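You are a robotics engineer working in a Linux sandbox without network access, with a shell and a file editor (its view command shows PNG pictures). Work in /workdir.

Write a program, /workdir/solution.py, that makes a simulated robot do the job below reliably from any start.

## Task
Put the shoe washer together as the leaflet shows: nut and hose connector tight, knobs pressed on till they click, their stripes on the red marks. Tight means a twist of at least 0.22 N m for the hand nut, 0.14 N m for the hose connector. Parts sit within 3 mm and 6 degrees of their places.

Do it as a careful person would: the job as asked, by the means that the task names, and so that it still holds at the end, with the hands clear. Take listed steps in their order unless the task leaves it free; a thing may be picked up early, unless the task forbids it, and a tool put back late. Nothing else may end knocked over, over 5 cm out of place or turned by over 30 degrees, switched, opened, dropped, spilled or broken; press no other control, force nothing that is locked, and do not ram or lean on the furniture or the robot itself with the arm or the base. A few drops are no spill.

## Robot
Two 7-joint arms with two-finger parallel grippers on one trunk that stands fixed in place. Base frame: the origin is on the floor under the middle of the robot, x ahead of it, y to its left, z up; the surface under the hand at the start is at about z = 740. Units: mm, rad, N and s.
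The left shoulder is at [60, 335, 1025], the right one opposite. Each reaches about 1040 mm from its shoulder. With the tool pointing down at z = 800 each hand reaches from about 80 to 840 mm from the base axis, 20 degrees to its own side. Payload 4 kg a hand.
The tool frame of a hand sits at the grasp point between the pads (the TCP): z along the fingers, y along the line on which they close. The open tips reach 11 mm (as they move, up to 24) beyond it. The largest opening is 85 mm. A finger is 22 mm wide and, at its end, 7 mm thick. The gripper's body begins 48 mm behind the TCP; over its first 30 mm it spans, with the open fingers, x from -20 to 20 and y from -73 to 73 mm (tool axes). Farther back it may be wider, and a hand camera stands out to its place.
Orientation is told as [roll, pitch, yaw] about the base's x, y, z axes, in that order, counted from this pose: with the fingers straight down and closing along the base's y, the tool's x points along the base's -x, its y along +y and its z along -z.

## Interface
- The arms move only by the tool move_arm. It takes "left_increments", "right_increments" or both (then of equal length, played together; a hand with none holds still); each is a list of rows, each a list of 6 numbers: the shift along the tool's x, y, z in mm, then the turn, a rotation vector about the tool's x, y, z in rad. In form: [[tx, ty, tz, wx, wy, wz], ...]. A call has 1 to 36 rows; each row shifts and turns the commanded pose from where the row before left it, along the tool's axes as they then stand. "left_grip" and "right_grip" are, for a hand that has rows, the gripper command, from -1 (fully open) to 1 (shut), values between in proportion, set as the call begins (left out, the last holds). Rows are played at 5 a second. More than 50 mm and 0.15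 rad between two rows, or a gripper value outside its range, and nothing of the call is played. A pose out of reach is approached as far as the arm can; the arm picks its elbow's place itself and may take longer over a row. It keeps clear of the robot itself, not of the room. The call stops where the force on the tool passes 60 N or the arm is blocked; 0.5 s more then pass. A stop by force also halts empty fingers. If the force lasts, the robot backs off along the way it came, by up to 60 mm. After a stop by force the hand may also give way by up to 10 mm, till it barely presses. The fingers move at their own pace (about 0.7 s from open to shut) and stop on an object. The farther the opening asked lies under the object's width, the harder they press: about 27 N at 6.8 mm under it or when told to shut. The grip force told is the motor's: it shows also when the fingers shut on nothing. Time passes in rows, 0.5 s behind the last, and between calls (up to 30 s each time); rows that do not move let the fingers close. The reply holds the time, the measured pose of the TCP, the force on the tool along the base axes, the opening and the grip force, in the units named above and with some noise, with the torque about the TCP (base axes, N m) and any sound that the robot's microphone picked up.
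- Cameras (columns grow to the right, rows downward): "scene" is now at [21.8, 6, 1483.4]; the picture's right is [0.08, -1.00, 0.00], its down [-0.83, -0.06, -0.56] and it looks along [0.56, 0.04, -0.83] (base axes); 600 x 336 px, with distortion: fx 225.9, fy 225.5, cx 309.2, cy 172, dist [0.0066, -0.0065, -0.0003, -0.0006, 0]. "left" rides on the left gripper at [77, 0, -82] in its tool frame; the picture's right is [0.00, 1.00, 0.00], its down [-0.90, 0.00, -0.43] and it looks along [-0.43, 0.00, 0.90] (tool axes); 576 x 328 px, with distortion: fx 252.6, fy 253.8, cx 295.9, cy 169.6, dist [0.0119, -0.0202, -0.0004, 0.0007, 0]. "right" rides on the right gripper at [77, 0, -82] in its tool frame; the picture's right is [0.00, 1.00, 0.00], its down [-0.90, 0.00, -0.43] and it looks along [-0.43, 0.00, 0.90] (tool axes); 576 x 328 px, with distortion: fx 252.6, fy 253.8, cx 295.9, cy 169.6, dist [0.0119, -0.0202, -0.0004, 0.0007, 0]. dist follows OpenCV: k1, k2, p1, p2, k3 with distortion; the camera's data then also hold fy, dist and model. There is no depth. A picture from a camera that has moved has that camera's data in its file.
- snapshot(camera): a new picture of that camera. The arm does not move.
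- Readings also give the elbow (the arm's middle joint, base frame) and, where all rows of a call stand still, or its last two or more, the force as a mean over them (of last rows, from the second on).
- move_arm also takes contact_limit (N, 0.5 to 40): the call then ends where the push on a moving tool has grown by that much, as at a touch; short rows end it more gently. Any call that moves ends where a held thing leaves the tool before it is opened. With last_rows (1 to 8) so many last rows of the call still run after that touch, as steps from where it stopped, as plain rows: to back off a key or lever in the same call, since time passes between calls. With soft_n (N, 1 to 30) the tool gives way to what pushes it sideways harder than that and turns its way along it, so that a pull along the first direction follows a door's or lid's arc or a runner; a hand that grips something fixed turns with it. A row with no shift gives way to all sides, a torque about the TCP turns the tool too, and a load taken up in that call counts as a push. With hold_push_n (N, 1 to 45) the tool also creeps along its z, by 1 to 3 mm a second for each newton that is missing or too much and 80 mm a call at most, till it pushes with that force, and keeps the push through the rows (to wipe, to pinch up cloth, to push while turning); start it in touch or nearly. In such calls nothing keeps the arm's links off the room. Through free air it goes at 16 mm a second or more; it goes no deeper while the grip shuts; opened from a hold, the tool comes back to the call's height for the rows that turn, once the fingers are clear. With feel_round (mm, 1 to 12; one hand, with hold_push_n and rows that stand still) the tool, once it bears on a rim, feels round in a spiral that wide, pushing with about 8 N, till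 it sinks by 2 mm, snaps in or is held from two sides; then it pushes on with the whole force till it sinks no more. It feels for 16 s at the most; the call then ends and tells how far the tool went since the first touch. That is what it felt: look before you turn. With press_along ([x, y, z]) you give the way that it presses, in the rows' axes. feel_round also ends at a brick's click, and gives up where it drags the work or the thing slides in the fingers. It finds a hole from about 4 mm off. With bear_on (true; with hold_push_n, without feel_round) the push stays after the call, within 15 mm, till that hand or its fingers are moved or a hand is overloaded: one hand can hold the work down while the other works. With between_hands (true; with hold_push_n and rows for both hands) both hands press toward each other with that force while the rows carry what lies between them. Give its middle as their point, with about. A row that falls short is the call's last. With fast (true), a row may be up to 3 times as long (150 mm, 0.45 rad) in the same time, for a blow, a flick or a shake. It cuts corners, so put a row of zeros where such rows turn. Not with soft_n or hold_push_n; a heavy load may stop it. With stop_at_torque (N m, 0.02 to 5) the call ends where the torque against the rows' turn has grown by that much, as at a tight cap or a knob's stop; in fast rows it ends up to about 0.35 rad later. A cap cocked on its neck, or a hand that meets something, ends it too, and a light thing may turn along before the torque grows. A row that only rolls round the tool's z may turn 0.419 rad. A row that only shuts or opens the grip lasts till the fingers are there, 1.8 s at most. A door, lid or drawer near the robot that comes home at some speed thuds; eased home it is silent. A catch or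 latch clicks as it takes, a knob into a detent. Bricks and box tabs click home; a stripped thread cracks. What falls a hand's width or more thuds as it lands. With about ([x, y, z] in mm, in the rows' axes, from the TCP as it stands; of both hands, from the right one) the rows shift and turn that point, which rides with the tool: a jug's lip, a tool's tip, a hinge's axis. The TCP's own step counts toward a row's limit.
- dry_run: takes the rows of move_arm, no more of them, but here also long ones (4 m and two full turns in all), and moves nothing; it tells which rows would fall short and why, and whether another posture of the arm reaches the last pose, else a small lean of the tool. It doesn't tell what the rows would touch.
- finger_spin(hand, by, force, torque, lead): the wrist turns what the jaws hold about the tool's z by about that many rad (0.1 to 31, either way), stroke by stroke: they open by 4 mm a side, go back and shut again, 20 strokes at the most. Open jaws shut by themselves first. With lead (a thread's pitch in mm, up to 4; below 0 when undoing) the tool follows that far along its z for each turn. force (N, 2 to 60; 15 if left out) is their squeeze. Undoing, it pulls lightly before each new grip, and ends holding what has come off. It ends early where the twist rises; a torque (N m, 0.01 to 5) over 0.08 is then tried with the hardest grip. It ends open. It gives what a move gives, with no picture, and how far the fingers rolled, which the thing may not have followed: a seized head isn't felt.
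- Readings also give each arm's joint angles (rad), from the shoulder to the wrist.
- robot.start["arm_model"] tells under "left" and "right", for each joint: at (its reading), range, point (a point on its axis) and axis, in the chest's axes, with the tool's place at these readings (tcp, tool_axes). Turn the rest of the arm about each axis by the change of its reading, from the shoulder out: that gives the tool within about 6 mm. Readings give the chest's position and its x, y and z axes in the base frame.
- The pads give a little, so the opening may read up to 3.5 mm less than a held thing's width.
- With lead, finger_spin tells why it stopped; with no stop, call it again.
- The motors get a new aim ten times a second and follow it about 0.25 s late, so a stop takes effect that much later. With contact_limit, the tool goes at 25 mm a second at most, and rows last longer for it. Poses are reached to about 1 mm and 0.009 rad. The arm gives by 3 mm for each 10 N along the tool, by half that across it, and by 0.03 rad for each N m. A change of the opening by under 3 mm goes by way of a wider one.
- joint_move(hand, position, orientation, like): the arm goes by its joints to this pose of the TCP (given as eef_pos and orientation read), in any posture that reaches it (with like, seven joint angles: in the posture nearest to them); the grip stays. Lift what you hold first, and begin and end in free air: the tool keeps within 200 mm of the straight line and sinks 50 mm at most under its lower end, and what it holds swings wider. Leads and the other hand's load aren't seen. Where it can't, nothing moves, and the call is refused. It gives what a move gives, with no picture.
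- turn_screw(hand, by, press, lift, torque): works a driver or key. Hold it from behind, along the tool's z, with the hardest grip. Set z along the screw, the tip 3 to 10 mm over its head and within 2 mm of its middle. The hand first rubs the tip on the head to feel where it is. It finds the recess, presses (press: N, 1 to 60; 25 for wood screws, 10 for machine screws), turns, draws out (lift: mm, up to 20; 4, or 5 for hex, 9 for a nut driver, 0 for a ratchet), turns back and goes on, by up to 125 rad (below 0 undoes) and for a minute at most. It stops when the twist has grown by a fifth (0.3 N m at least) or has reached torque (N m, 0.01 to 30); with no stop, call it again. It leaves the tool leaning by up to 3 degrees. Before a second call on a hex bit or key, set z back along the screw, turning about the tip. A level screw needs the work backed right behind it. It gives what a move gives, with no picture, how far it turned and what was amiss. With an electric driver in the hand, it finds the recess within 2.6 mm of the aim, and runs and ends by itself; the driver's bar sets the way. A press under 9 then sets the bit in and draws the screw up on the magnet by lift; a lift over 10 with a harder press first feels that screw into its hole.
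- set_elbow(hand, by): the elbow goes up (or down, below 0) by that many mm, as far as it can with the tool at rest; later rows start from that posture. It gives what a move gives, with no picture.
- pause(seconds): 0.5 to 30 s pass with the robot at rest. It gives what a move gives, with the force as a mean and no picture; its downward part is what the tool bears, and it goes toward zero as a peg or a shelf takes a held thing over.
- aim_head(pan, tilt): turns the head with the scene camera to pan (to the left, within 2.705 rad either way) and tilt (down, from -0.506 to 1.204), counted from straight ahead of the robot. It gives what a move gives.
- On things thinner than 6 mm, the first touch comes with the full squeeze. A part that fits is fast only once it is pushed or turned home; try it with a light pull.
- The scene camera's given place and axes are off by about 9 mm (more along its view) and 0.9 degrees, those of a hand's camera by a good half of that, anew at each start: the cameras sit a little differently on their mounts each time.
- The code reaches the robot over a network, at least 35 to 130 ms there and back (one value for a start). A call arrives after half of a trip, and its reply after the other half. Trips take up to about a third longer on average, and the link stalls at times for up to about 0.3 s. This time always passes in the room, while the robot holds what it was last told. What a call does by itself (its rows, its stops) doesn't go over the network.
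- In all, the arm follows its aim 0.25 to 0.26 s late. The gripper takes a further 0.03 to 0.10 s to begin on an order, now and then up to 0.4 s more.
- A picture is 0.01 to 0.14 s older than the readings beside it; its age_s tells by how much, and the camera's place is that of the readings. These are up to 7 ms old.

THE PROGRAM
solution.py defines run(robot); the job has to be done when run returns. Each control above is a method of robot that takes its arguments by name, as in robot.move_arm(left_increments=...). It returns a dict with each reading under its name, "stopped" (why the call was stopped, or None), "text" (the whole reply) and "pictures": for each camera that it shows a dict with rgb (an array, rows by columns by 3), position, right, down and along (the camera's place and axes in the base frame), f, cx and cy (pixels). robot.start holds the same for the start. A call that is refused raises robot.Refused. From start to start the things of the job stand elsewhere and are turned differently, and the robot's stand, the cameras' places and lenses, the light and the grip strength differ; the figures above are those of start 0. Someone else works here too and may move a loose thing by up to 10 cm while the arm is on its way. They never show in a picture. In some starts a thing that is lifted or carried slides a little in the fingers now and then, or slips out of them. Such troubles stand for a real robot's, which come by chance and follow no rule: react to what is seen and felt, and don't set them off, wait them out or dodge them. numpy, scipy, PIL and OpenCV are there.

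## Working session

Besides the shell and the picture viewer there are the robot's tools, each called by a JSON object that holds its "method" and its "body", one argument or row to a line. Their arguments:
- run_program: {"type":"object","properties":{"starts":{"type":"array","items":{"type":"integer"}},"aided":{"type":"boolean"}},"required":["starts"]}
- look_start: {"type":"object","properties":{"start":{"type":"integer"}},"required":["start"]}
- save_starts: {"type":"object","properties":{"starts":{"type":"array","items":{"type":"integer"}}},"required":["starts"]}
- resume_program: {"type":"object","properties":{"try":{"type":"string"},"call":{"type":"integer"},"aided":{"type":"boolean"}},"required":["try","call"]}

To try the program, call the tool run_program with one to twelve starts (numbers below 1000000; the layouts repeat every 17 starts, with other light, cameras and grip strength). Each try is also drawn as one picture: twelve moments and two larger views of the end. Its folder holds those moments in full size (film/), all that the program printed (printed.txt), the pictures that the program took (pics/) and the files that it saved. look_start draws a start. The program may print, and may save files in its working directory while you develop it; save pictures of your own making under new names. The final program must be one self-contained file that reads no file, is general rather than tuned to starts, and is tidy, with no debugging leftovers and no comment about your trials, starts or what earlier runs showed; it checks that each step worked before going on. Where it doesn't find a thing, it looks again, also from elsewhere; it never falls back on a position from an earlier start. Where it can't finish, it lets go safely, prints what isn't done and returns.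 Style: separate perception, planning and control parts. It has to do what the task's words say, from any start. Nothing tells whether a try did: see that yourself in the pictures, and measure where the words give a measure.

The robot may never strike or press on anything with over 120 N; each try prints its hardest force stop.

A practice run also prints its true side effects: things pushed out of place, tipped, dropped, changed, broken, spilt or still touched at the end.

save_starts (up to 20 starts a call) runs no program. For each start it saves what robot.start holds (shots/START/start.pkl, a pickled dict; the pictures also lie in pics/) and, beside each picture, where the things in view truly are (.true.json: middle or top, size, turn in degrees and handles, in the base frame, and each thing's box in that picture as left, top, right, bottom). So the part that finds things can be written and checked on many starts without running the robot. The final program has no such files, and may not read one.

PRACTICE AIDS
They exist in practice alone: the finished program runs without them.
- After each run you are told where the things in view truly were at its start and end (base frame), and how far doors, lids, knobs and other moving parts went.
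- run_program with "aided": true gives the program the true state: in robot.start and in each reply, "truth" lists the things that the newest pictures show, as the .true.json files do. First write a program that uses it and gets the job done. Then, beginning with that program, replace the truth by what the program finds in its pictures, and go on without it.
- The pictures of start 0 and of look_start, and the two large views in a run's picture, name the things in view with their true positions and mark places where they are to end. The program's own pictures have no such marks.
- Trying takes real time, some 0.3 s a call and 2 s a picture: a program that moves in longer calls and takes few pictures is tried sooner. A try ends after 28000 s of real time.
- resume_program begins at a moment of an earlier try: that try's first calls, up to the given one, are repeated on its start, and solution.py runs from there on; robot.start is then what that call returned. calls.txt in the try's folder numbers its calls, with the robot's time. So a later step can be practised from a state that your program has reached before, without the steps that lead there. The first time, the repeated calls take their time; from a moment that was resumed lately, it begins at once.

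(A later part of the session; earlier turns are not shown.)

{"method": "run_program", "body": {
  "starts": [113,100,103,104,102,111,115,101]
}}

```text
start 113: the program ran to its end; ended at 1603 s after 905 calls; force stops 0; side effects: none; picture: runs/018_start113/film.png
truly, at the start (base frame, mm): shoe washer middle [585.0, 163.0, 863.0], turned -89.0 degrees; wall brush middle [438.0, 803.0, 756.0], turned 13.0 degrees; wall brush middle [538.0, 684.0, 755.0], turned 149.0 degrees; lint filter middle [763.0, 515.0, 825.0], turned 0.0 degrees; wall brush middle [626.0, 456.0, 825.0], turned 59.0 degrees; wall brush middle [574.0, -200.0, 825.0], turned 67.0 degrees; wall brush middle [467.0, -161.0, 825.0], turned -170.0 degrees; lint filter middle [432.0, -317.0, 825.0], turned 178.0 degrees; wall brush middle [748.0, -195.0, 825.0], turned 72.0 degrees; wash disc middle [500.0, 420.0, 755.0], turned -87.0 degrees; black brush ring middle [542.0, -67.0, 755.0], turned -80.0 degrees; spindle spacer middle [775.0, 438.0, 748.0], turned -176.0 degrees; orange brush ring middle [679.0, -77.0, 755.0], turned 1.0 degrees; spindle spacer middle [692.0, 405.0, 748.0], turned -8.0 degrees; yellow brush ring middle [422.0, -75.0, 755.0], turned -100.0 degrees; soap cup middle [891.0, -49.0, 758.0], turned 162.0 degrees
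truly, at the end (base frame, mm): shoe washer middle [585.0, 163.0, 863.0], turned -89.0 degrees; wall brush middle [643.0, 255.0, 910.0], turned -44.0 degrees; wall brush middle [683.0, 164.0, 910.0], turned -89.0 degrees; lint filter middle [552.0, 297.0, 910.0], turned 0.0 degrees; wall brush middle [460.0, 253.0, 910.0], turned 46.0 degrees; wall brush middle [463.0, 71.0, 910.0], turned 135.0 degrees; wall brush middle [646.0, 72.0, 910.0], turned -134.0 degrees; lint filter middle [554.0, 29.0, 910.0], turned -179.0 degrees; wall brush middle [424.0, 162.0, 910.0], turned 91.0 degrees; wash disc middle [553.0, 163.0, 819.0], turned -89.0 degrees; black brush ring middle [553.0, 163.0, 849.0], turned -89.0 degrees; orange brush ring middle [553.0, 163.0, 895.0], turned 0.0 degrees; yellow brush ring middle [553.0, 163.0, 941.0], turned -89.0 degrees; soap cup middle [893.0, -50.0, 758.0], turned 159.0 degrees; hand nut middle [553.0, 163.0, 967.0], turned 84.0 degrees; hose connector middle [745.0, 66.0, 992.0], turned -164.0 degrees
4 c876 p116 stroke  resisted=False angle=-1.10 height=2.12 z=2.41 F=[2.20 -0.90 2.60] M=[0.02 0.03 0.01] w=29.00
t1561 r2640 c881 p116 stroke  resisted=False angle=-1.10 height=1.68 z=1.80 F=[-2.70 0.70 2.70] M=[0.01 0.06 -0.02] w=27.90
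t1571 r2668 c886 p116 stroke  resisted=False angle=-1.10 height=1.25 z=1.45 F=[1.50 -2.10 0.60] M=[0.02 -0.02 0.01] w=28.80
t1579 r2692 c891 p116 stroke  resisted=True angle=-0.41 height=0.97 z=1.79 F=[-0.30 0.50 -0.30] M=[-0.01 0.02 -0.21] w=27.90
t1580 r2696 c892 p116 tighten  angle=-0.51 z=1.57 twist=0.24 F=[-3.50 1.30 1.90]
t1581 r2700 c893 p116 tighten  angle=-0.56 z=1.45 twist=0.39 F=[-2.20 1.10 1.10]
t1584 r2705 c896 p117 washer  share=0.96 moved=[0.21 -0.24 0.12] doubt=[0.36 0.95 0.33]
t1584 r2705 c896 p117 seated hose connector  share=1.00 overlap=0.77 views=1.00 error=[0.02 -0.23 -0.97 -0.82]
t1595 r2716 c905 p120 washer  share=0.96 moved=[-0.12 0.11 0.04] doubt=[0.09 0.09 0.05]
t1595 r2716 c905 p120 washer  share=0.98 moved=[0.01 0.08 0.04] doubt=[0.09 0.08 0.05]
t1595 r2717 c905 p120 washer  share=0.98 moved=[-0.14 0.12 0.04] doubt=[0.10 0.11 0.05]
t1595 r2717 c905 p120 seated hand nut  share=0.78 overlap=0.68 views=3.00 error=[0.25 -0.39 -0.86 4.27]
t1595 r2717 c905 p120 seated wall brush  share=0.82 overlap=0.88 views=2.15 error=[-1.31 0.04 0.39 -2.86]
t1595 r2717 c905 p120 seated wall brush  share=0.86 overlap=0.84 views=1.94 error=[0.49 -0.76 0.29 0.87]
t1595 r2718 c905 p120 seated wall brush  share=0.81 overlap=0.85 views=1.99 error=[0.13 -0.90 0.63 -1.43]
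t1595 r2718 c905 p120 seated wall brush  share=0.81 overlap=0.84 views=2.68 error=[0.40 -0.29 0.93 1.58]
t1595 r2718 c905 p120 seated wall brush  share=0.86 overlap=0.82 views=2.47 error=[-0.89 -0.35 0.44 -3.66]
t1595 r2718 c905 p120 seated wall brush  share=0.91 overlap=0.83 views=2.54 error=[-0.69 0.52 0.18 -1.33]
t1595 r2718 c905 p120 seated lint filter  share=0.78 overlap=0.70 views=2.94 error=[2.34 -0.17 0.36 4.95]
t1595 r2719 c905 p120 seated lint filter  share=0.70 overlap=0.90 views=2.25 error=[-0.51 0.06 -0.10 -1.88]
t1595 r2719 c905 p120 seated knob  share=0.98 overlap=0.90 views=3.00 error=[-0.06 0.07 -0.27 -0.74]
t1595 r2720 c905 p120 seated knob  share=0.87 overlap=0.92 views=3.00 error=[-0.25 0.08 -0.14 -0.49]
t1595 r2720 c905 p120 seated soap cup  share=0.46 overlap=0.00 views=2.99 error=[-0.96 0.66 -0.39 6.16]
t1595 r2720 c905 p120 seated hose connector  share=0.93 overlap=0.74 views=3.00 error=[0.40 0.02 -0.19 0.40]
Not fitted: soap cup.

start 100: the program ran to its end; ended at 1676 s after 962 calls; force stops 0; side effects: none; picture: runs/018_start100/film.png
truly, at the start (base frame, mm): shoe washer middle [541.0, 151.0, 863.0], turned -89.0 degrees; wall brush middle [566.0, 701.0, 825.0], turned 121.0 degrees; wall brush middle [455.0, 655.0, 825.0], turned 35.0 degrees; lint filter middle [731.0, 627.0, 825.0], turned -13.0 degrees; wall brush middle [634.0, 414.0, 825.0], turned -120.0 degrees; wall brush middle [413.0, -325.0, 825.0], turned 29.0 degrees; wall brush middle [606.0, -194.0, 825.0], turned -151.0 degrees; lint filter middle [814.0, -172.0, 825.0], turned 43.0 degrees; wall brush middle [687.0, -198.0, 825.0], turned -171.0 degrees; wash disc middle [405.0, 406.0, 755.0], turned -94.0 degrees; black brush ring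 middle [499.0, -86.0, 755.0], turned -77.0 degrees; spindle spacer middle [524.0, 373.0, 748.0], turned 38.0 degrees; orange brush ring middle [654.0, -87.0, 755.0], turned 161.0 degrees; spindle spacer middle [731.0, 352.0, 748.0], turned 180.0 degrees; yellow brush ring middle [371.0, -95.0, 755.0], turned -91.0 degrees; soap cup middle [532.0, -191.0, 758.0], turned -89.0 degrees
truly, at the end (base frame, mm): shoe washer middle [541.0, 151.0, 863.0], turned -89.0 degrees; wall brush middle [417.0, 240.0, 910.0], turned 46.0 degrees; wall brush middle [381.0, 149.0, 910.0], turned 91.0 degrees; lint filter middle [508.0, 284.0, 910.0], turned 1.0 degrees; wall brush middle [599.0, 243.0, 910.0], turned -44.0 degrees; wall brush middle [419.0, 58.0, 910.0], turned 136.0 degrees; wall brush middle [638.0, 152.0, 910.0], turned -89.0 degrees; lint filter middle [512.0, 16.0, 910.0], turned -179.0 degrees; wall brush middle [602.0, 60.0, 910.0], turned -134.0 degrees; wash disc middle [510.0, 150.0, 819.0], turned -89.0 degrees; black brush ring middle [510.0, 150.0, 849.0], turned -89.0 degrees; orange brush ring middle [510.0, 150.0, 895.0], turned -179.0 degrees; yellow brush ring middle [510.0, 150.0, 941.0], turned -90.0 degrees; soap cup middle [700.0, 120.0, 993.0], turned 1.0 degrees; hand nut middle [510.0, 150.0, 967.0], turned -5.0 degrees; hose connector middle [701.0, 53.0, 992.0], turned 67.0 degrees
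.04] w=28.50
t1639 r4133 c941 p89 tighten  angle=-0.09 z=1.43 twist=0.25 F=[0.10 -1.50 3.30]
t1640 r4140 c942 p89 tighten  angle=-0.14 z=1.14 twist=0.15 F=[0.70 -0.20 3.60]
t1641 r4147 c943 p89 tighten  angle=-0.19 z=0.81 twist=0.09 F=[0.30 0.50 2.30]
t1642 r4154 c944 p89 tighten  angle=-0.29 z=0.78 twist=0.07 F=[0.20 0.50 3.50]
t1644 r4161 c945 p89 tighten  angle=-0.39 z=0.19 twist=-0.02 F=[-0.30 0.80 2.40]
t1644 r4167 c946 p89 stroke  resisted=True angle=-0.40 height=0 z=-0.20 F=[0.40 0.60 -0.40] M=[0.02 -0.04 -0.07] w=28.00
t1645 r4175 c947 p89 tighten  angle=-0.50 z=-0.02 twist=0.27 F=[-0.60 -0.10 0.80]
t1646 r4181 c948 p89 again  twist=0.28
t1650 r4191 c951 p90 washer  share=0.98 moved=[0.15 0.10 -0.07] doubt=[0.16 0.27 0.08]
t1650 r4191 c951 p90 seated hose connector  share=0.96 overlap=0.79 views=1.00 error=[0.18 -0.16 -2.15 -1.46]
t1669 r4215 c962 p93 washer  share=0.96 moved=[-0.36 -0.56 0.01] doubt=[0.09 0.08 0.05]
t1669 r4215 c962 p93 washer  share=0.95 moved=[-0.12 -0.21 0.01] doubt=[0.08 0.07 0.05]
t1669 r4215 c962 p93 washer  share=0.96 moved=[-0.34 -0.41 0.01] doubt=[0.10 0.09 0.04]
t1669 r4215 c962 p93 seated hand nut  share=0.74 overlap=0.61 views=3.00 error=[0.60 0.53 -0.98 -2.41]
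t1669 r4215 c962 p93 seated wall brush  share=0.71 overlap=0.88 views=2.04 error=[-0.33 -1.01 0.98 -0.89]
t1669 r4215 c962 p93 seated wall brush  share=0.79 overlap=0.87 views=2.08 error=[-1.79 -0.11 -0.53 -3.43]
t1669 r4215 c962 p93 seated wall brush  share=0.76 overlap=0.80 views=2.54 error=[-1.12 -1.04 0.74 -3.59]
t1669 r4216 c962 p93 seated wall brush  share=0.70 overlap=0.84 views=2.81 error=[1.32 -0.24 0.69 3.33]
t1669 r4216 c962 p93 seated wall brush  share=0.69 overlap=0.85 views=2.68 error=[0.80 -0.20 1.10 2.17]
t1669 r4216 c962 p93 seated wall brush  share=0.75 overlap=0.82 views=2.64 error=[-0.53 -0.42 0.01 -3.02]
t1669 r4216 c962 p93 seated lint filter  share=0.84 overlap=0.90 views=2.80 error=[0.13 -0.98 0.19 1.16]
t1669 r4216 c962 p93 seated lint filter  share=0.64 overlap=0.69 views=2.95 error=[0.91 0.19 0.06 5.08]
t1669 r4217 c962 p93 seated knob  share=0.92 overlap=0.87 views=3.00 error=[0.14 -0.56 -0.78 1.06]
t1669 r4217 c962 p93 seated knob  share=0.86 overlap=0.89 views=3.00 error=[0.22 -0.52 -0.93 1.77]
t1669 r4217 c962 p93 seated soap cup  share=0.89 overlap=0.70 views=3.00 error=[-0.18 0.51 -0.90 -0.04]
t1669 r4218 c962 p93 seated hose connector  share=0.79 overlap=0.65 views=3.00 error=[0.23 -0.16 -0.36 1.45]
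The shoe washer is together.

start 103: the program ran to its end; ended at 1818 s after 972 calls; force stops 0; side effects: none; picture: runs/018_start103/film.png
truly, at the start (base frame, mm): shoe washer middle [465.0, 13.0, 863.0], turned -87.0 degrees; wall brush middle [424.0, 521.0, 825.0], turned 51.0 degrees; wall brush middle [676.0, 422.0, 825.0], turned -35.0 degrees; lint filter middle [622.0, 351.0, 825.0], turned 118.0 degrees; wall brush middle [536.0, 415.0, 835.0], turned -90.0 degrees; wall brush middle [482.0, -349.0, 825.0], turned -79.0 degrees; wall brush middle [419.0, -416.0, 835.0], turned -125.0 degrees; lint filter middle [774.0, -263.0, 825.0], turned 13.0 degrees; wall brush middle [636.0, -308.0, 756.0], turned -16.0 degrees; wash disc middle [345.0, 289.0, 755.0], turned 88.0 degrees; black brush ring middle [440.0, -230.0, 755.0], turned -101.0 degrees; spindle spacer middle [583.0, 252.0, 748.0], turned 153.0 degrees; orange brush ring middle [569.0, -258.0, 755.0], turned -94.0 degrees; spindle spacer middle [456.0, 263.0, 748.0], turned -77.0 degrees; yellow brush ring middle [314.0, -264.0, 755.0], turned -87.0 degrees; soap cup middle [702.0, -188.0, 758.0], turned 177.0 degrees
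truly, at the end (base frame, mm): shoe washer middle [465.0, 13.0, 863.0], turned -87.0 degrees; wall brush middle [337.0, 97.0, 910.0], turned 48.0 degrees; wall brush middle [520.0, 107.0, 910.0], turned -42.0 degrees; lint filter middle [441.0, -123.0, 910.0], turned -177.0 degrees; wall brush middle [305.0, 3.0, 910.0], turned 93.0 degrees; wall brush middle [575.0, -262.0, 756.0], turned 146.0 degrees; wall brush middle [348.0, -85.0, 910.0], turned 138.0 degrees; lint filter middle [427.0, 145.0, 910.0], turned 3.0 degrees; wall brush middle [530.0, -75.0, 910.0], turned -131.0 degrees; wash disc middle [434.0, 11.0, 819.0], turned 93.0 degrees; black brush ring middle [434.0, 11.0, 849.0], turned -87.0 degrees; orange brush ring middle [434.0, 11.0, 895.0], turned -87.0 degrees; yellow brush ring middle [434.0, 11.0, 941.0], turned -87.0 degrees; soap cup middle [625.0, -12.0, 993.0], turned 94.0 degrees; hand nut middle [434.0, 11.0, 967.0], turned -168.0 degrees; hose connector middle [629.0, -78.0, 992.0], turned -87.0 degrees
F=[-0.60 2.60 1.50]
t1780 r3009 c952 p137 stroke  resisted=True angle=0.02 height=0.51 z=1.12 F=[-0.70 1.20 1.80] M=[0.04 -0.01 -0.09] w=28.30
t1781 r3016 c953 p137 tighten  angle=-0.08 z=0.76 twist=0.16 F=[-1.90 -0.40 2.60]
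t1782 r3023 c954 p137 tighten  angle=-0.13 z=0.76 twist=0.19 F=[-3.10 -0.80 2.40]
t1783 r3029 c955 p137 tighten  angle=-0.18 z=0.66 twist=0.22 F=[-3.10 -0.60 2.90]
t1784 r3035 c956 p137 tighten  angle=-0.23 z=0.97 twist=0.21 F=[-0.60 0.80 4.20]
t1785 r3041 c957 p137 tighten  angle=-0.28 z=0.97 twist=0.23 F=[-4.00 0.30 3.10]
t1786 r3048 c958 p137 tighten  angle=-0.33 z=0.90 twist=0.35 F=[0.60 2.00 2.60]
t1789 r3056 c961 p138 washer  share=0.93 moved=[0.26 0.04 -0.06] doubt=[0.09 0.12 0.05]
t1789 r3057 c961 p138 seated hose connector  share=0.96 overlap=0.75 views=1.00 error=[0.02 -0.07 -1.44 0.11]
t1809 r3080 c972 p141 washer  share=0.98 moved=[-0.35 -0.07 -0.02] doubt=[0.08 0.08 0.05]
t1809 r3080 c972 p141 washer  share=0.96 moved=[0.32 -0.30 0.02] doubt=[0.07 0.08 0.05]
t1809 r3080 c972 p141 washer  share=0.97 moved=[-0.20 -0.01 -0.04] doubt=[0.09 0.09 0.04]
t1809 r3080 c972 p141 seated hand nut  share=0.73 overlap=0.58 views=3.00 error=[-0.43 -0.45 -0.66 3.90]
t1809 r3080 c972 p141 seated wall brush  share=0.68 overlap=0.88 views=2.01 error=[-0.03 -0.06 0.27 0.78]
t1809 r3081 c972 p141 seated wall brush  share=0.81 overlap=0.84 views=2.89 error=[-0.79 -0.50 0.53 -0.36]
t1809 r3081 c972 p141 seated wall brush  share=0.68 overlap=0.88 views=2.73 error=[1.35 1.00 -0.53 3.45]
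t1809 r3081 c972 p141 seated wall brush  share=0.83 overlap=0.83 views=2.52 error=[-0.65 -0.34 -0.29 -0.62]
t1809 r3081 c972 p141 seated wall brush  share=0.75 overlap=0.86 views=2.73 error=[0.24 -0.36 0.95 0.02]
t1809 r3082 c972 p141 seated wall brush  share=0.55 overlap=0.57 views=2.40 error=[0.25 0.16 -0.46 -1.20]
t1809 r3082 c972 p141 seated lint filter  share=0.78 overlap=0.89 views=2.84 error=[0.28 -1.07 0.96 -0.55]
t1809 r3082 c972 p141 seated lint filter  share=0.77 overlap=0.91 views=2.58 error=[0.68 -0.79 -0.03 -1.49]
t1809 r3083 c972 p141 seated knob  share=0.89 overlap=0.91 views=2.33 error=[-0.26 -0.40 0.36 0.61]
t1809 r3083 c972 p141 seated knob  share=0.92 overlap=0.87 views=2.94 error=[-0.16 -0.05 -0.02 -1.65]
t1809 r3083 c972 p141 seated soap cup  share=0.97 overlap=0.69 views=3.00 error=[0.87 0.44 -0.45 0.44]
t1809 r3083 c972 p141 seated hose connector  share=0.97 overlap=0.74 views=3.00 error=[-0.36 -0.05 -0.06 -0.64]
The shoe washer is together.

start 104: the program ran to its end; ended at 1384 s after 732 calls; force stops 0; side effects: none; picture: runs/018_start104/film.png
truly, at the start (base frame, mm): shoe washer middle [409.0, -65.0, 863.0], turned -94.0 degrees; wall brush middle [571.0, 319.0, 825.0], turned -103.0 degrees; wall brush middle [538.0, 258.0, 825.0], turned -23.0 degrees; lint filter middle [660.0, 133.0, 825.0], turned 116.0 degrees; wall brush middle [494.0, 476.0, 825.0], turned 71.0 degrees; wall brush middle [240.0, -526.0, 825.0], turned 103.0 degrees; wall brush middle [288.0, -415.0, 825.0], turned -33.0 degrees; lint filter middle [370.0, -523.0, 825.0], turned 33.0 degrees; wall brush middle [652.0, -397.0, 825.0], turned 86.0 degrees; wash disc middle [296.0, 207.0, 755.0], turned -97.0 degrees; black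 brush ring middle [400.0, -300.0, 755.0], turned -90.0 degrees; spindle spacer middle [422.0, 206.0, 748.0], turned -66.0 degrees; orange brush ring middle [553.0, -306.0, 755.0], turned -97.0 degrees; spindle spacer middle [342.0, 442.0, 748.0], turned -113.0 degrees; yellow brush ring middle [290.0, -308.0, 755.0], turned 80.0 degrees; hand nut middle [576.0, 152.0, 751.0], turned -62.0 degrees
truly, at the end (base frame, mm): shoe washer middle [409.0, -65.0, 863.0], turned -94.0 degrees; wall brush middle [474.0, 24.0, 910.0], turned -49.0 degrees; wall brush middle [292.0, 35.0, 910.0], turned 42.0 degrees; lint filter middle [385.0, 72.0, 910.0], turned -4.0 degrees; wall brush middle [248.0, -54.0, 910.0], turned 87.0 degrees; wall brush middle [463.0, -160.0, 910.0], turned -139.0 degrees; wall brush middle [506.0, -71.0, 910.0], turned -94.0 degrees; lint filter middle [368.0, -196.0, 910.0], turned 176.0 degrees; wall brush middle [280.0, -147.0, 910.0], turned 131.0 degrees; wash disc middle [377.0, -63.0, 819.0], turned 176.0 degrees; black brush ring middle [378.0, -63.0, 849.0], turned -93.0 degrees; orange brush ring middle [377.0, -63.0, 895.0], turned -93.0 degrees; yellow brush ring middle [378.0, -63.0, 941.0], turned 83.0 degrees; soap cup middle [565.0, -108.0, 993.0], turned 176.0 degrees; hand nut middle [377.0, -63.0, 967.0], turned -88.0 degrees; hose connector middle [561.0, -174.0, 992.0], turned 123.0 degrees
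 -0.03 0.02] w=28.30
t1348 r2545 c704 p82 stroke  resisted=False angle=-2.40 height=1.05 z=1.67 F=[1.10 -1.80 0.50] M=[-0.04 0.00 0.05] w=28.30
t1356 r2567 c709 p82 stroke  resisted=True angle=0.37 height=0.96 z=1.47 F=[0.20 0.30 0.90] M=[-0.03 0.00 -0.11] w=27.90
t1356 r2574 c710 p82 tighten  angle=0.27 z=1.47 twist=0.17 F=[0.50 2.00 2.50]
t1358 r2580 c711 p82 tighten  angle=0.22 z=1.47 twist=0.19 F=[0.30 1.30 0.40]
t1358 r2585 c712 p82 tighten  angle=0.17 z=1.37 twist=0.23 F=[-2.90 -1.70 2.00]
t1360 r2591 c713 p82 tighten  angle=0.12 z=1.37 twist=0.24 F=[0.30 2.40 2.30]
t1360 r2597 c714 p82 tighten  angle=0.07 z=1.37 twist=0.34 F=[1.40 2.10 2.60]
t1363 r2604 c717 p83 washer  share=0.97 moved=[0.15 -0.06 -0.03] doubt=[0.10 0.11 0.05]
t1363 r2604 c717 p83 seated hose connector  share=0.97 overlap=0.78 views=1.00 error=[0.11 0.53 -1.46 1.02]
t1375 r2618 c726 p86 washer  share=0.95 moved=[-0.38 -0.05 0.04] doubt=[0.08 0.09 0.05]
t1375 r2618 c726 p86 washer  share=0.93 moved=[-0.26 0.11 0.00] doubt=[0.10 0.10 0.05]
t1375 r2618 c726 p86 washer  share=0.94 moved=[-0.53 -0.48 0.06] doubt=[0.09 0.08 0.06]
t1375 r2618 c726 p86 seated hand nut  share=0.74 overlap=0.64 views=3.00 error=[-0.22 0.13 -0.42 6.99]
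t1375 r2618 c726 p86 seated wall brush  share=0.81 overlap=0.81 views=2.72 error=[-1.07 0.38 -0.85 -3.04]
t1375 r2618 c726 p86 seated wall brush  share=0.70 overlap=0.85 views=2.13 error=[0.20 -2.14 2.27 4.03]
t1375 r2619 c726 p86 seated wall brush  share=0.65 overlap=0.81 views=2.60 error=[0.20 -0.91 1.83 -0.49]
t1375 r2619 c726 p86 seated wall brush  share=0.80 overlap=0.84 views=2.50 error=[2.42 0.58 -0.20 3.80]
t1375 r2619 c726 p86 seated wall brush  share=0.72 overlap=0.83 views=2.62 error=[0.45 -0.00 1.09 0.84]
t1375 r2619 c726 p86 seated wall brush  share=0.80 overlap=0.82 views=2.50 error=[0.39 -1.06 1.57 3.10]
t1375 r2619 c726 p86 seated lint filter  share=0.67 overlap=0.88 views=2.93 error=[2.00 0.51 -1.17 7.41]
t1375 r2620 c726 p86 seated lint filter  share=0.68 overlap=0.86 views=2.72 error=[-1.53 -0.38 0.39 -3.66]
t1375 r2620 c726 p86 seated knob  share=0.94 overlap=0.89 views=3.00 error=[-0.34 -0.14 -0.11 -0.56]
t1375 r2621 c726 p86 seated knob  share=0.86 overlap=0.88 views=3.00 error=[-0.31 0.00 0.07 0.19]
t1375 r2621 c726 p86 seated soap cup  share=0.94 overlap=0.66 views=2.88 error=[0.04 -0.06 -0.04 0.04]
t1375 r2621 c726 p86 seated hose connector  share=0.91 overlap=0.68 views=2.22 error=[-0.23 -0.26 -0.17 -1.88]
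The shoe washer is together.

start 102: the program ran to its end; ended at 1433 s after 770 calls; force stops 0; side effects: none; picture: runs/018_start102/film.png
truly, at the start (base frame, mm): shoe washer middle [482.0, 0.0, 863.0], turned -90.0 degrees; wall brush middle [415.0, 527.0, 825.0], turned 37.0 degrees; wall brush middle [325.0, 496.0, 825.0], turned -11.0 degrees; lint filter middle [649.0, 195.0, 825.0], turned 89.0 degrees; wall brush middle [581.0, 200.0, 825.0], turned -111.0 degrees; wall brush middle [290.0, -410.0, 835.0], turned -90.0 degrees; wall brush middle [366.0, -465.0, 825.0], turned 172.0 degrees; lint filter middle [719.0, -444.0, 825.0], turned 17.0 degrees; wall brush middle [552.0, -230.0, 825.0], turned -35.0 degrees; wash disc middle [354.0, 258.0, 755.0], turned -86.0 degrees; black brush ring middle [448.0, -232.0, 755.0], turned -80.0 degrees; orange brush ring middle [707.0, -254.0, 755.0], turned 86.0 degrees; spindle spacer middle [493.0, 232.0, 748.0], turned -99.0 degrees; yellow brush ring middle [291.0, -239.0, 755.0], turned -35.0 degrees; soap cup middle [448.0, -326.0, 758.0], turned -97.0 degrees; hand nut middle [621.0, 325.0, 751.0], turned 168.0 degrees
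truly, at the end (base frame, mm): shoe washer middle [481.0, 0.0, 863.0], turned -90.0 degrees; wall brush middle [358.0, 91.0, 910.0], turned 45.0 degrees; wall brush middle [541.0, 91.0, 910.0], turned -45.0 degrees; lint filter middle [450.0, 134.0, 910.0], turned 0.0 degrees; wall brush middle [320.0, 0.0, 910.0], turned 90.0 degrees; wall brush middle [542.0, -92.0, 910.0], turned -135.0 degrees; wall brush middle [358.0, -91.0, 910.0], turned 135.0 degrees; lint filter middle [449.0, -135.0, 910.0], turned 180.0 degrees; wall brush middle [579.0, -1.0, 910.0], turned -90.0 degrees; wash disc middle [450.0, 0.0, 819.0], turned -90.0 degrees; black brush ring middle [450.0, 0.0, 849.0], turned -90.0 degrees; orange brush ring middle [450.0, 0.0, 895.0], turned 89.0 degrees; yellow brush ring middle [450.0, 0.0, 941.0], turned 0.0 degrees; soap cup middle [640.0, -34.0, 993.0], turned -1.0 degrees; hand nut middle [450.0, 0.0, 967.0], turned 93.0 degrees; hose connector middle [640.0, -100.0, 992.0], turned -161.0 degrees
=0.25 height=0.50 z=1.49 F=[-0.30 1.10 -0.60] M=[-0.02 -0.02 -0.11] w=28.40
t1404 r2450 c752 p97 tighten  angle=0.15 z=1.49 twist=0.07 F=[-1.70 -0.40 1.90]
t1404 r2456 c753 p97 tighten  angle=0.05 z=1.39 twist=0.12 F=[0.10 -0.60 2.70]
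t1406 r2461 c754 p97 tighten  angle=-0.05 z=1.39 twist=0.21 F=[-0.30 -0.60 3.40]
t1406 r2465 c755 p97 tighten  angle=-0.10 z=1.30 twist=0.23 F=[-0.30 -0.60 2.80]
t1407 r2468 c756 p97 tighten  angle=-0.15 z=1.30 twist=0.26 F=[-2.80 0.00 2.60]
t1408 r2471 c757 p97 tighten  angle=-0.20 z=1.30 twist=0.24 F=[-1.70 -0.60 2.80]
t1409 r2475 c758 p97 tighten  angle=-0.25 z=1.19 twist=0.40 F=[-1.20 -1.30 2.60]
t1412 r2479 c761 p98 washer  share=0.86 moved=[0.13 0.27 -0.18] doubt=[0.22 0.29 0.15]
t1412 r2479 c761 p98 seated hose connector  share=0.96 overlap=0.73 views=1.00 error=[-0.27 -0.18 -1.28 -0.03]
t1423 r2491 c770 p101 washer  share=0.97 moved=[-0.39 -0.47 0.02] doubt=[0.09 0.09 0.05]
t1423 r2491 c770 p101 washer  share=0.95 moved=[-0.11 -0.04 -0.03] doubt=[0.10 0.09 0.04]
t1423 r2491 c770 p101 washer  share=0.98 moved=[0.14 -0.30 -0.02] doubt=[0.10 0.08 0.05]
t1423 r2491 c770 p101 seated hand nut  share=0.93 overlap=0.63 views=3.00 error=[0.13 -0.20 -0.95 3.03]
t1423 r2491 c770 p101 seated wall brush  share=0.66 overlap=0.89 views=2.13 error=[0.99 0.66 0.84 1.98]
t1423 r2491 c770 p101 seated wall brush  share=0.85 overlap=0.79 views=2.10 error=[-1.73 0.87 0.10 -3.68]
t1423 r2492 c770 p101 seated wall brush  share=0.71 overlap=0.83 views=1.81 error=[-0.04 -0.88 1.57 0.74]
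t1423 r2492 c770 p101 seated wall brush  share=0.81 overlap=0.83 views=2.67 error=[0.22 -1.00 0.84 -0.54]
t1423 r2492 c770 p101 seated wall brush  share=0.74 overlap=0.84 views=2.52 error=[0.60 0.14 0.92 3.46]
t1423 r2492 c770 p101 seated wall brush  share=0.88 overlap=0.81 views=2.62 error=[1.60 0.29 0.42 2.64]
t1423 r2493 c770 p101 seated lint filter  share=0.70 overlap=0.63 views=2.66 error=[-1.48 -1.21 0.94 -3.90]
t1423 r2493 c770 p101 seated lint filter  share=0.72 overlap=0.90 views=2.60 error=[0.22 0.59 0.77 -0.51]
t1423 r2493 c770 p101 seated knob  share=0.97 overlap=0.86 views=3.00 error=[-0.05 -0.26 -0.20 -1.38]
t1423 r2494 c770 p101 seated knob  share=0.96 overlap=0.87 views=3.00 error=[0.02 -0.34 -0.36 -1.71]
t1423 r2494 c770 p101 seated soap cup  share=0.98 overlap=0.68 views=2.99 error=[0.47 -0.42 -0.39 -0.65]
t1423 r2494 c770 p101 seated hose connector  share=0.89 overlap=0.62 views=3.00 error=[0.14 -0.10 -0.23 0.15]
The shoe washer is together.

start 111: the program ran to its end; ended at 1299 s after 703 calls; force stops 0; side effects: none; picture: runs/018_start111/film.png
truly, at the start (base frame, mm): shoe washer middle [467.0, 2.0, 863.0], turned 90.0 degrees; wall brush middle [409.0, 509.0, 825.0], turned 79.0 degrees; wall brush middle [613.0, 196.0, 825.0], turned -7.0 degrees; lint filter middle [515.0, 426.0, 835.0], turned -4.0 degrees; wall brush middle [555.0, 537.0, 825.0], turned 50.0 degrees; wall brush middle [269.0, -386.0, 825.0], turned -6.0 degrees; wall brush middle [633.0, -387.0, 825.0], turned 63.0 degrees; lint filter middle [560.0, -196.0, 825.0], turned -89.0 degrees; wall brush middle [561.0, -469.0, 825.0], turned 124.0 degrees; wash disc middle [344.0, 265.0, 755.0], turned -90.0 degrees; black brush ring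 middle [448.0, -243.0, 755.0], turned -81.0 degrees; spindle spacer middle [491.0, 247.0, 748.0], turned 64.0 degrees; orange brush ring middle [657.0, -294.0, 755.0], turned -2.0 degrees; spindle spacer middle [453.0, 316.0, 748.0], turned -106.0 degrees; yellow brush ring middle [313.0, -220.0, 755.0], turned -91.0 degrees; soap cup middle [418.0, -340.0, 758.0], turned 108.0 degrees
truly, at the end (base frame, mm): shoe washer middle [467.0, 2.0, 863.0], turned 90.0 degrees; wall brush middle [589.0, 93.0, 910.0], turned -45.0 degrees; wall brush middle [370.0, 3.0, 910.0], turned 90.0 degrees; lint filter middle [499.0, 136.0, 910.0], turned 0.0 degrees; wall brush middle [407.0, 94.0, 910.0], turned 45.0 degrees; wall brush middle [627.0, 2.0, 910.0], turned -90.0 degrees; wall brush middle [589.0, -89.0, 910.0], turned -135.0 degrees; lint filter middle [498.0, -132.0, 910.0], turned 180.0 degrees; wall brush middle [407.0, -89.0, 910.0], turned 135.0 degrees; wash disc middle [498.0, 2.0, 819.0], turned -90.0 degrees; black brush ring middle [499.0, 2.0, 849.0], turned 1.0 degrees; orange brush ring middle [498.0, 3.0, 895.0], turned 0.0 degrees; yellow brush ring middle [499.0, 2.0, 941.0], turned 0.0 degrees; soap cup middle [308.0, 35.0, 993.0], turned 180.0 degrees; hand nut middle [498.0, 2.0, 967.0], turned -98.0 degrees; hose connector middle [308.0, 103.0, 992.0], turned 140.0 degrees
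gain  twist=0.25
t1260 r2515 c682 p81 tighten  angle=-0.32 z=-0.11 twist=0.22 F=[0.70 0.70 0.70]
t1261 r2520 c683 p81 tighten  angle=-0.37 z=-0.11 twist=0.20 F=[0.60 -0.90 0.00]
t1262 r2525 c684 p81 tighten  angle=-0.42 z=-0.21 twist=0.12 F=[0.20 0.10 -0.50]
t1263 r2530 c685 p81 tighten  angle=-0.52 z=-0.21 twist=0.08 F=[-1.20 0.20 0.60]
t1264 r2535 c686 p81 tighten  angle=-0.62 z=-0.21 twist=-0.06 F=[0.80 -0.40 0.00]
t1265 r2539 c687 p81 stroke  resisted=True angle=-0.69 height=0 z=-0.01 F=[0.60 0.30 0.10] M=[0.02 -0.13 -0.08] w=27.80
t1266 r2545 c688 p81 tighten  angle=-0.79 z=-0.01 twist=0.29 F=[1.30 0.10 -0.30]
t1267 r2549 c689 p81 again  twist=0.27
t1270 r2555 c692 p82 washer  share=0.98 moved=[-0.27 0.09 0.04] doubt=[0.11 0.10 0.06]
t1270 r2555 c692 p82 seated hose connector  share=1.00 overlap=0.80 views=1.00 error=[0.12 0.53 -1.16 0.39]
t1290 r2578 c703 p85 washer  share=0.97 moved=[0.06 0.88 -0.01] doubt=[0.08 0.08 0.05]
t1290 r2578 c703 p85 washer  share=0.97 moved=[0.10 0.48 -0.04] doubt=[0.09 0.09 0.04]
t1290 r2578 c703 p85 washer  share=0.99 moved=[0.00 0.83 -0.01] doubt=[0.08 0.09 0.05]
t1290 r2578 c703 p85 seated hand nut  share=0.74 overlap=0.57 views=3.00 error=[-0.48 0.04 -1.31 3.22]
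t1290 r2579 c703 p85 seated wall brush  share=0.77 overlap=0.87 views=2.48 error=[-0.83 -0.42 0.35 -1.36]
t1290 r2579 c703 p85 seated wall brush  share=0.79 overlap=0.86 views=2.78 error=[-0.55 -0.55 0.45 -0.04]
t1290 r2579 c703 p85 seated wall brush  share=0.80 overlap=0.86 views=2.51 error=[-1.58 0.22 0.45 -2.26]
t1290 r2579 c703 p85 seated wall brush  share=0.87 overlap=0.86 views=1.95 error=[1.13 -0.38 -0.90 2.07]
t1290 r2580 c703 p85 seated wall brush  share=0.75 overlap=0.88 views=2.81 error=[0.50 -0.55 0.04 -1.96]
t1290 r2580 c703 p85 seated wall brush  share=0.71 overlap=0.86 views=2.49 error=[0.95 -1.15 0.30 0.51]
t1290 r2580 c703 p85 seated lint filter  share=0.86 overlap=0.85 views=1.99 error=[1.24 -0.63 -1.50 6.76]
t1290 r2580 c703 p85 seated lint filter  share=0.79 overlap=0.90 views=2.79 error=[0.44 0.73 0.28 -2.57]
t1290 r2581 c703 p85 seated knob  share=0.96 overlap=0.92 views=3.00 error=[-0.03 0.22 0.56 1.61]
t1290 r2581 c703 p85 seated knob  share=0.90 overlap=0.93 views=3.00 error=[-0.08 0.53 0.18 -0.81]
t1290 r2582 c703 p85 seated soap cup  share=0.96 overlap=0.83 views=2.96 error=[-0.85 0.02 -0.38 0.08]
t1290 r2582 c703 p85 seated hose connector  share=0.98 overlap=0.79 views=2.28 error=[0.31 0.46 -0.05 0.08]
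The shoe washer is together.

start 115: the program ran to its end; ended at 1812 s after 995 calls; force stops 0; side effects: none; picture: runs/018_start115/film.png
truly, at the start (base frame, mm): shoe washer middle [502.0, -42.0, 863.0], turned -90.0 degrees; wall brush middle [466.0, 182.0, 825.0], turned 113.0 degrees; wall brush middle [330.0, 499.0, 825.0], turned -18.0 degrees; lint filter middle [473.0, 494.0, 825.0], turned -29.0 degrees; wall brush middle [651.0, 312.0, 825.0], turned 110.0 degrees; wall brush middle [265.0, -380.0, 825.0], turned 92.0 degrees; wall brush middle [747.0, -244.0, 825.0], turned 86.0 degrees; lint filter middle [578.0, -497.0, 835.0], turned 94.0 degrees; wall brush middle [421.0, -517.0, 825.0], turned -179.0 degrees; wash disc middle [341.0, 209.0, 755.0], turned -93.0 degrees; black brush ring middle [433.0, -279.0, 755.0], turned -73.0 degrees; spindle spacer middle [547.0, 161.0, 748.0], turned -100.0 degrees; orange brush ring middle [598.0, -280.0, 755.0], turned 63.0 degrees; spindle spacer middle [522.0, 268.0, 748.0], turned 144.0 degrees; yellow brush ring middle [308.0, -280.0, 755.0], turned 94.0 degrees; soap cup middle [502.0, -378.0, 758.0], turned -78.0 degrees
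truly, at the end (base frame, mm): shoe washer middle [502.0, -42.0, 863.0], turned -90.0 degrees; wall brush middle [380.0, 51.0, 910.0], turned 44.0 degrees; wall brush middle [564.0, 49.0, 910.0], turned -45.0 degrees; lint filter middle [472.0, 93.0, 910.0], turned -1.0 degrees; wall brush middle [342.0, -41.0, 910.0], turned 90.0 degrees; wall brush middle [600.0, -42.0, 910.0], turned -90.0 degrees; wall brush middle [379.0, -133.0, 910.0], turned 135.0 degrees; lint filter middle [470.0, -176.0, 910.0], turned 180.0 degrees; wall brush middle [561.0, -134.0, 910.0], turned -135.0 degrees; wash disc middle [471.0, -42.0, 819.0], turned 179.0 degrees; black brush ring middle [471.0, -42.0, 849.0], turned -89.0 degrees; orange brush ring middle [471.0, -42.0, 895.0], turned 89.0 degrees; yellow brush ring middle [470.0, -42.0, 941.0], turned 88.0 degrees; soap cup middle [660.0, -76.0, 993.0], turned 0.0 degrees; hand nut middle [471.0, -42.0, 967.0], turned -96.0 degrees; hose connector middle [660.0, -143.0, 992.0], turned -54.0 degrees
 stroke  resisted=False angle=-2.40 height=2.05 z=1.85 F=[0.00 2.10 -2.80] M=[0.01 -0.05 -0.02] w=28.70
t1771 r3115 c974 p115 stroke  resisted=False angle=-2.40 height=1.23 z=0.57 F=[-1.10 0.80 -4.00] M=[0.01 -0.09 -0.01] w=28.10
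t1784 r3159 c979 p115 stroke  resisted=True angle=-1.55 height=0.62 z=0.87 F=[-0.70 2.60 0.40] M=[-0.03 0.01 -0.11] w=28.90
t1786 r3163 c980 p115 tighten  angle=-1.65 z=0.87 twist=0.15 F=[-0.90 -1.60 0.20]
t1786 r3168 c981 p115 tighten  angle=-1.70 z=0.77 twist=0.25 F=[0.00 -2.60 -1.20]
t1788 r3172 c982 p115 tighten  angle=-1.75 z=0.87 twist=0.30 F=[-1.10 -3.70 0.30]
t1788 r3176 c983 p115 again  twist=0.26
t1791 r3181 c986 p116 washer  share=0.95 moved=[0.02 -0.04 -0.02] doubt=[0.18 0.29 0.10]
t1791 r3181 c986 p116 seated hose connector  share=0.96 overlap=0.63 views=1.00 error=[0.12 -0.34 -1.04 1.30]
t1803 r3196 c995 p119 washer  share=0.98 moved=[0.33 0.04 -0.01] doubt=[0.08 0.08 0.04]
t1803 r3196 c995 p119 washer  share=0.99 moved=[0.36 -0.06 0.01] doubt=[0.10 0.08 0.05]
t1803 r3196 c995 p119 washer  share=0.97 moved=[-0.14 0.37 -0.03] doubt=[0.09 0.08 0.04]
t1803 r3196 c995 p119 seated hand nut  share=0.72 overlap=0.59 views=3.00 error=[-0.32 -0.38 -0.88 6.25]
t1803 r3196 c995 p119 seated wall brush  share=0.74 overlap=0.85 views=2.44 error=[-1.01 -0.97 1.36 -2.11]
t1803 r3197 c995 p119 seated wall brush  share=0.89 overlap=0.78 views=1.89 error=[-1.31 0.03 1.08 -3.65]
t1803 r3197 c995 p119 seated wall brush  share=0.79 overlap=0.89 views=1.50 error=[0.17 -0.34 0.82 0.50]
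t1803 r3197 c995 p119 seated wall brush  share=0.79 overlap=0.83 views=2.52 error=[1.12 0.06 0.58 2.68]
t1803 r3197 c995 p119 seated wall brush  share=0.79 overlap=0.84 views=2.67 error=[0.27 -0.11 1.74 -0.61]
t1803 r3197 c995 p119 seated wall brush  share=0.82 overlap=0.83 views=2.60 error=[0.35 0.05 0.60 2.92]
t1803 r3198 c995 p119 seated lint filter  share=0.59 overlap=0.69 views=2.95 error=[-1.20 -0.54 1.19 -3.87]
t1803 r3198 c995 p119 seated lint filter  share=0.75 overlap=0.91 views=2.87 error=[-0.51 -0.59 0.55 -0.78]
t1803 r3198 c995 p119 seated knob  share=0.97 overlap=0.88 views=3.00 error=[0.10 -0.10 -0.00 -1.05]
t1803 r3199 c995 p119 seated knob  share=0.94 overlap=0.86 views=3.00 error=[-0.02 0.05 0.01 0.78]
t1803 r3199 c995 p119 seated soap cup  share=0.99 overlap=0.61 views=2.99 error=[0.25 0.44 -0.23 0.30]
t1803 r3199 c995 p119 seated hose connector  share=0.92 overlap=0.60 views=3.00 error=[-0.28 -0.19 -0.09 0.47]
The shoe washer is together.

start 101: the program ran to its end; ended at 1462 s after 833 calls; force stops 0; side effects: none; picture: runs/018_start101/film.png
truly, at the start (base frame, mm): shoe washer middle [565.0, 55.0, 863.0], turned -92.0 degrees; wall brush middle [650.0, 537.0, 825.0], turned -118.0 degrees; wall brush middle [636.0, 261.0, 825.0], turned 74.0 degrees; lint filter middle [731.0, 489.0, 825.0], turned -36.0 degrees; wall brush middle [722.0, 269.0, 825.0], turned -120.0 degrees; wall brush middle [368.0, -423.0, 825.0], turned -28.0 degrees; wall brush middle [391.0, -291.0, 825.0], turned 167.0 degrees; lint filter middle [731.0, -150.0, 825.0], turned 115.0 degrees; wall brush middle [445.0, -428.0, 825.0], turned -174.0 degrees; wash disc middle [430.0, 323.0, 755.0], turned -91.0 degrees; black brush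 ring middle [548.0, -188.0, 755.0], turned -84.0 degrees; spindle spacer middle [769.0, 380.0, 748.0], turned 75.0 degrees; orange brush ring middle [757.0, -254.0, 755.0], turned 77.0 degrees; spindle spacer middle [552.0, 272.0, 748.0], turned -96.0 degrees; yellow brush ring middle [425.0, -179.0, 755.0], turned -89.0 degrees; soap cup middle [648.0, -158.0, 758.0], turned 148.0 degrees
truly, at the end (base frame, mm): shoe washer middle [565.0, 55.0, 863.0], turned -92.0 degrees; wall brush middle [663.0, 52.0, 910.0], turned -92.0 degrees; wall brush middle [445.0, 150.0, 910.0], turned 43.0 degrees; lint filter middle [538.0, 190.0, 910.0], turned -2.0 degrees; wall brush middle [622.0, -38.0, 910.0], turned -137.0 degrees; wall brush middle [405.0, 60.0, 910.0], turned 88.0 degrees; wall brush middle [440.0, -33.0, 910.0], turned 133.0 degrees; lint filter middle [529.0, -78.0, 910.0], turned 178.0 degrees; wall brush middle [629.0, 145.0, 910.0], turned -47.0 degrees; wash disc middle [534.0, 57.0, 819.0], turned -92.0 degrees; black brush ring middle [534.0, 57.0, 849.0], turned -92.0 degrees; orange brush ring middle [534.0, 56.0, 895.0], turned 88.0 degrees; yellow brush ring middle [534.0, 56.0, 941.0], turned -92.0 degrees; soap cup middle [723.0, 18.0, 993.0], turned 88.0 degrees; hand nut middle [534.0, 56.0, 967.0], turned 9.0 degrees; hose connector middle [721.0, -49.0, 992.0], turned 29.0 degrees
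424 r2596 c812 p96 stroke  resisted=True angle=0.12 height=0.60 z=1.63 F=[0.00 0.40 1.30] M=[-0.05 -0.07 -0.22] w=28.70
t1424 r2600 c813 p96 tighten  angle=0.02 z=1.86 twist=0.22 F=[0.20 0.60 0.00]
t1425 r2605 c814 p96 tighten  angle=-0.03 z=1.77 twist=0.19 F=[0.70 0.20 1.80]
t1426 r2609 c815 p96 tighten  angle=-0.08 z=1.47 twist=0.12 F=[0.00 0.00 -0.40]
t1427 r2614 c816 p96 tighten  angle=-0.18 z=1.37 twist=0.18 F=[0.40 0.40 2.20]
t1428 r2619 c817 p96 tighten  angle=-0.23 z=1.37 twist=0.22 F=[0.00 -0.20 0.30]
t1429 r2624 c818 p96 tighten  angle=-0.28 z=1.46 twist=0.33 F=[0.20 0.10 -0.90]
t1430 r2628 c819 p96 again  twist=0.31
t1433 r2633 c822 p97 washer  share=0.80 moved=[-0.37 -0.77 0.16] doubt=[0.30 0.41 0.13]
t1433 r2633 c822 p97 seated hose connector  share=1.00 overlap=0.68 views=1.00 error=[0.06 -0.42 -1.55 -0.40]
t1452 r2652 c833 p100 washer  share=0.98 moved=[0.36 -0.49 -0.09] doubt=[0.09 0.08 0.04]
t1452 r2652 c833 p100 washer  share=0.97 moved=[-0.21 -0.36 -0.08] doubt=[0.11 0.10 0.05]
t1452 r2653 c833 p100 washer  share=0.95 moved=[-0.11 -1.07 -0.03] doubt=[0.07 0.09 0.06]
t1452 r2653 c833 p100 seated hand nut  share=0.90 overlap=0.58 views=3.00 error=[0.19 -0.79 -1.49 8.70]
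t1452 r2653 c833 p100 seated wall brush  share=0.73 overlap=0.86 views=2.68 error=[-0.17 -0.38 1.87 2.13]
t1452 r2653 c833 p100 seated wall brush  share=0.79 overlap=0.87 views=2.68 error=[-1.32 -0.12 -0.10 -3.43]
t1452 r2653 c833 p100 seated wall brush  share=0.73 overlap=0.86 views=2.21 error=[-1.05 -0.11 0.21 -0.39]
t1452 r2654 c833 p100 seated wall brush  share=0.88 overlap=0.81 views=2.76 error=[1.94 0.40 0.31 3.12]
t1452 r2654 c833 p100 seated wall brush  share=0.71 overlap=0.79 views=2.61 error=[1.39 0.17 -0.56 0.15]
t1452 r2654 c833 p100 seated wall brush  share=0.74 overlap=0.81 views=2.43 error=[0.34 -0.22 1.34 -2.30]
t1452 r2654 c833 p100 seated lint filter  share=0.75 overlap=0.88 views=2.90 error=[1.13 -0.69 1.76 3.81]
t1452 r2654 c833 p100 seated lint filter  share=0.80 overlap=0.89 views=1.85 error=[0.96 -1.13 0.86 2.16]
t1452 r2655 c833 p100 seated knob  share=0.98 overlap=0.75 views=3.00 error=[0.32 -0.78 -0.23 -1.47]
t1452 r2655 c833 p100 seated knob  share=0.96 overlap=0.84 views=3.00 error=[0.26 -0.73 -0.09 -1.73]
t1452 r2656 c833 p100 seated soap cup  share=0.89 overlap=0.64 views=3.00 error=[-0.21 0.11 -0.20 0.29]
t1452 r2656 c833 p100 seated hose connector  share=0.87 overlap=0.65 views=3.00 error=[-0.32 -0.25 0.33 -0.58]
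The shoe washer is together.
```

```bash
cd /workdir && grep -v -E "washer  share|dry run|stroke|tighten|again  |lower|laid" runs/018_start113/printed.txt | sed -E 's/ r[0-9]+ c[0-9]+//; s/doubt=\[[^]]*\]//' | grep -E "cup|Trying|SKIP|SEARCH|UNWIND|no way|HEARD" | cut -c1-175 | head -70
```

```text
t137 p23 found soap cup @[891.2, -49.6, 740.0] yaw -17.6 lean 0 m=[0.87 7.00 1.00]
Trying again: stopped in row 4 (left hand): the arm was blocked (forearm on something outside); the commanded pose is now the measured one.
Trying again: stopped in row 4 (left hand): the arm was blocked (forearm on something outside); the commanded pose is now the measured one.
Trying again: stopped in row 5 (left hand): the arm was blocked (forearm on something outside); the commanded pose is now the measured one.
Trying again: stopped in row 4 (left hand): the arm was blocked (forearm on something outside); the commanded pose is now the measured one.
Trying again: stopped in row 5 (left hand): the arm was blocked (forearm on something outside); the commanded pose is now the measured one.
Trying again: stopped in row 4 (left hand): the arm was blocked (forearm on something outside); the commanded pose is now the measured one.
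Trying again: stopped in row 2 (left hand): the arm was blocked (forearm on something outside); the commanded pose is now the measured one.
Trying again: stopped in row 5 (left hand): the arm was blocked (forearm on something outside); the commanded pose is now the measured one.
t1226 p94 HEARD  what=snap
t1283 p98 HEARD  what=snap
t1299 p99 plan soap cup @[883.6, -59.4, 781.0] yaw 52.3 lean 134 side=right cost=2.78 slant=46.00 opening=66.82 seat=[190.00 -33.00 235.00] way=set
t1299 p100 confirm soap cup @[891.5, -48.4, 740.0] yaw -17.5 lean 0 share=1.00 overlap=0.83 views=1.00 moved=[-0.04 1.22 0.00 -0.00 0.00 0.15]
t1316 p102 reassess soap cup @[891.7, -49.1, 740.0] yaw -18.2 lean 0 share=0.97 overlap=0.92 moved=[0.77 0.01]
Trying again: the fingers missed the soap cup.
t1321 p102 plan soap cup @[884.1, -58.9, 781.0] yaw 51.8 lean 134 side=right cost=2.76 slant=46.00 opening=66.82 seat=[190.00 -33.00 235.00] way=set
t1321 p103 confirm soap cup @[891.8, -49.2, 740.0] yaw -18.0 lean 0 share=0.97 overlap=0.82 views=1.00 moved=[0.13 0.00 -0.00 0.00 -0.00 0.14]
t1338 p105 reassess soap cup @[892.5, -49.3, 740.0] yaw 161.4 lean 0 share=0.91 overlap=0.92 moved=[0.66 3.13]
Trying again: the fingers missed the soap cup.
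t1344 p105 plan soap cup @[884.8, -58.9, 781.0] yaw -128.6 lean 134 side=right cost=2.75 slant=46.00 opening=66.82 seat=[190.00 -33.00 235.00] way=set
t1344 p106 confirm soap cup @[892.6, -49.0, 740.0] yaw 161.0 lean 0 share=0.85 overlap=0.93 views=1.00 moved=[-0.01 -0.26 0.00 -0.00 -0.00 -0.41]
t1366 p108 reassess soap cup @[892.2, -49.1, 740.0] yaw 70.5 lean 0 share=0.99 overlap=0.93 moved=[0.42 1.58]
Trying again: the fingers missed the soap cup.
t1378 p108 plan soap cup @[884.3, -58.6, 781.0] yaw -129.5 lean 134 side=right cost=2.68 slant=46.00 opening=66.82 seat=[190.00 -33.00 235.00] way=set
t1378 p109 confirm soap cup @[892.1, -48.9, 740.0] yaw 70.4 lean 0 share=0.83 overlap=0.93 views=1.00 moved=[0.15 0.09 0.00 0.00 0.00 -0.14]
t1400 p111 reassess soap cup @[892.9, -49.3, 740.0] yaw 69.7 lean 0 share=0.99 overlap=0.93 moved=[0.88 0.01]
Trying again: the fingers missed the soap cup.
t1412 p111 plan soap cup @[884.9, -58.8, 781.0] yaw -130.4 lean 134 side=right cost=2.65 slant=46.00 opening=66.82 seat=[190.00 -33.00 235.00] way=set
t1412 p112 confirm soap cup @[892.9, -49.3, 740.0] yaw 69.5 lean 0 share=0.83 overlap=0.93 views=1.00 moved=[0.07 0.03 0.00 0.00 -0.00 -0.21]
t1435 p114 reassess soap cup @[893.3, -49.7, 740.0] yaw 69.1 lean 0 share=0.99 overlap=0.92 moved=[0.59 0.01]
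Trying again: the fingers missed the soap cup.
t1435 p114 SKIP STEP  
t1595 p120 seated soap cup  share=0.46 overlap=0.00 views=2.99 error=[-0.96 0.66 -0.39 6.16]
Not fitted: soap cup.
```

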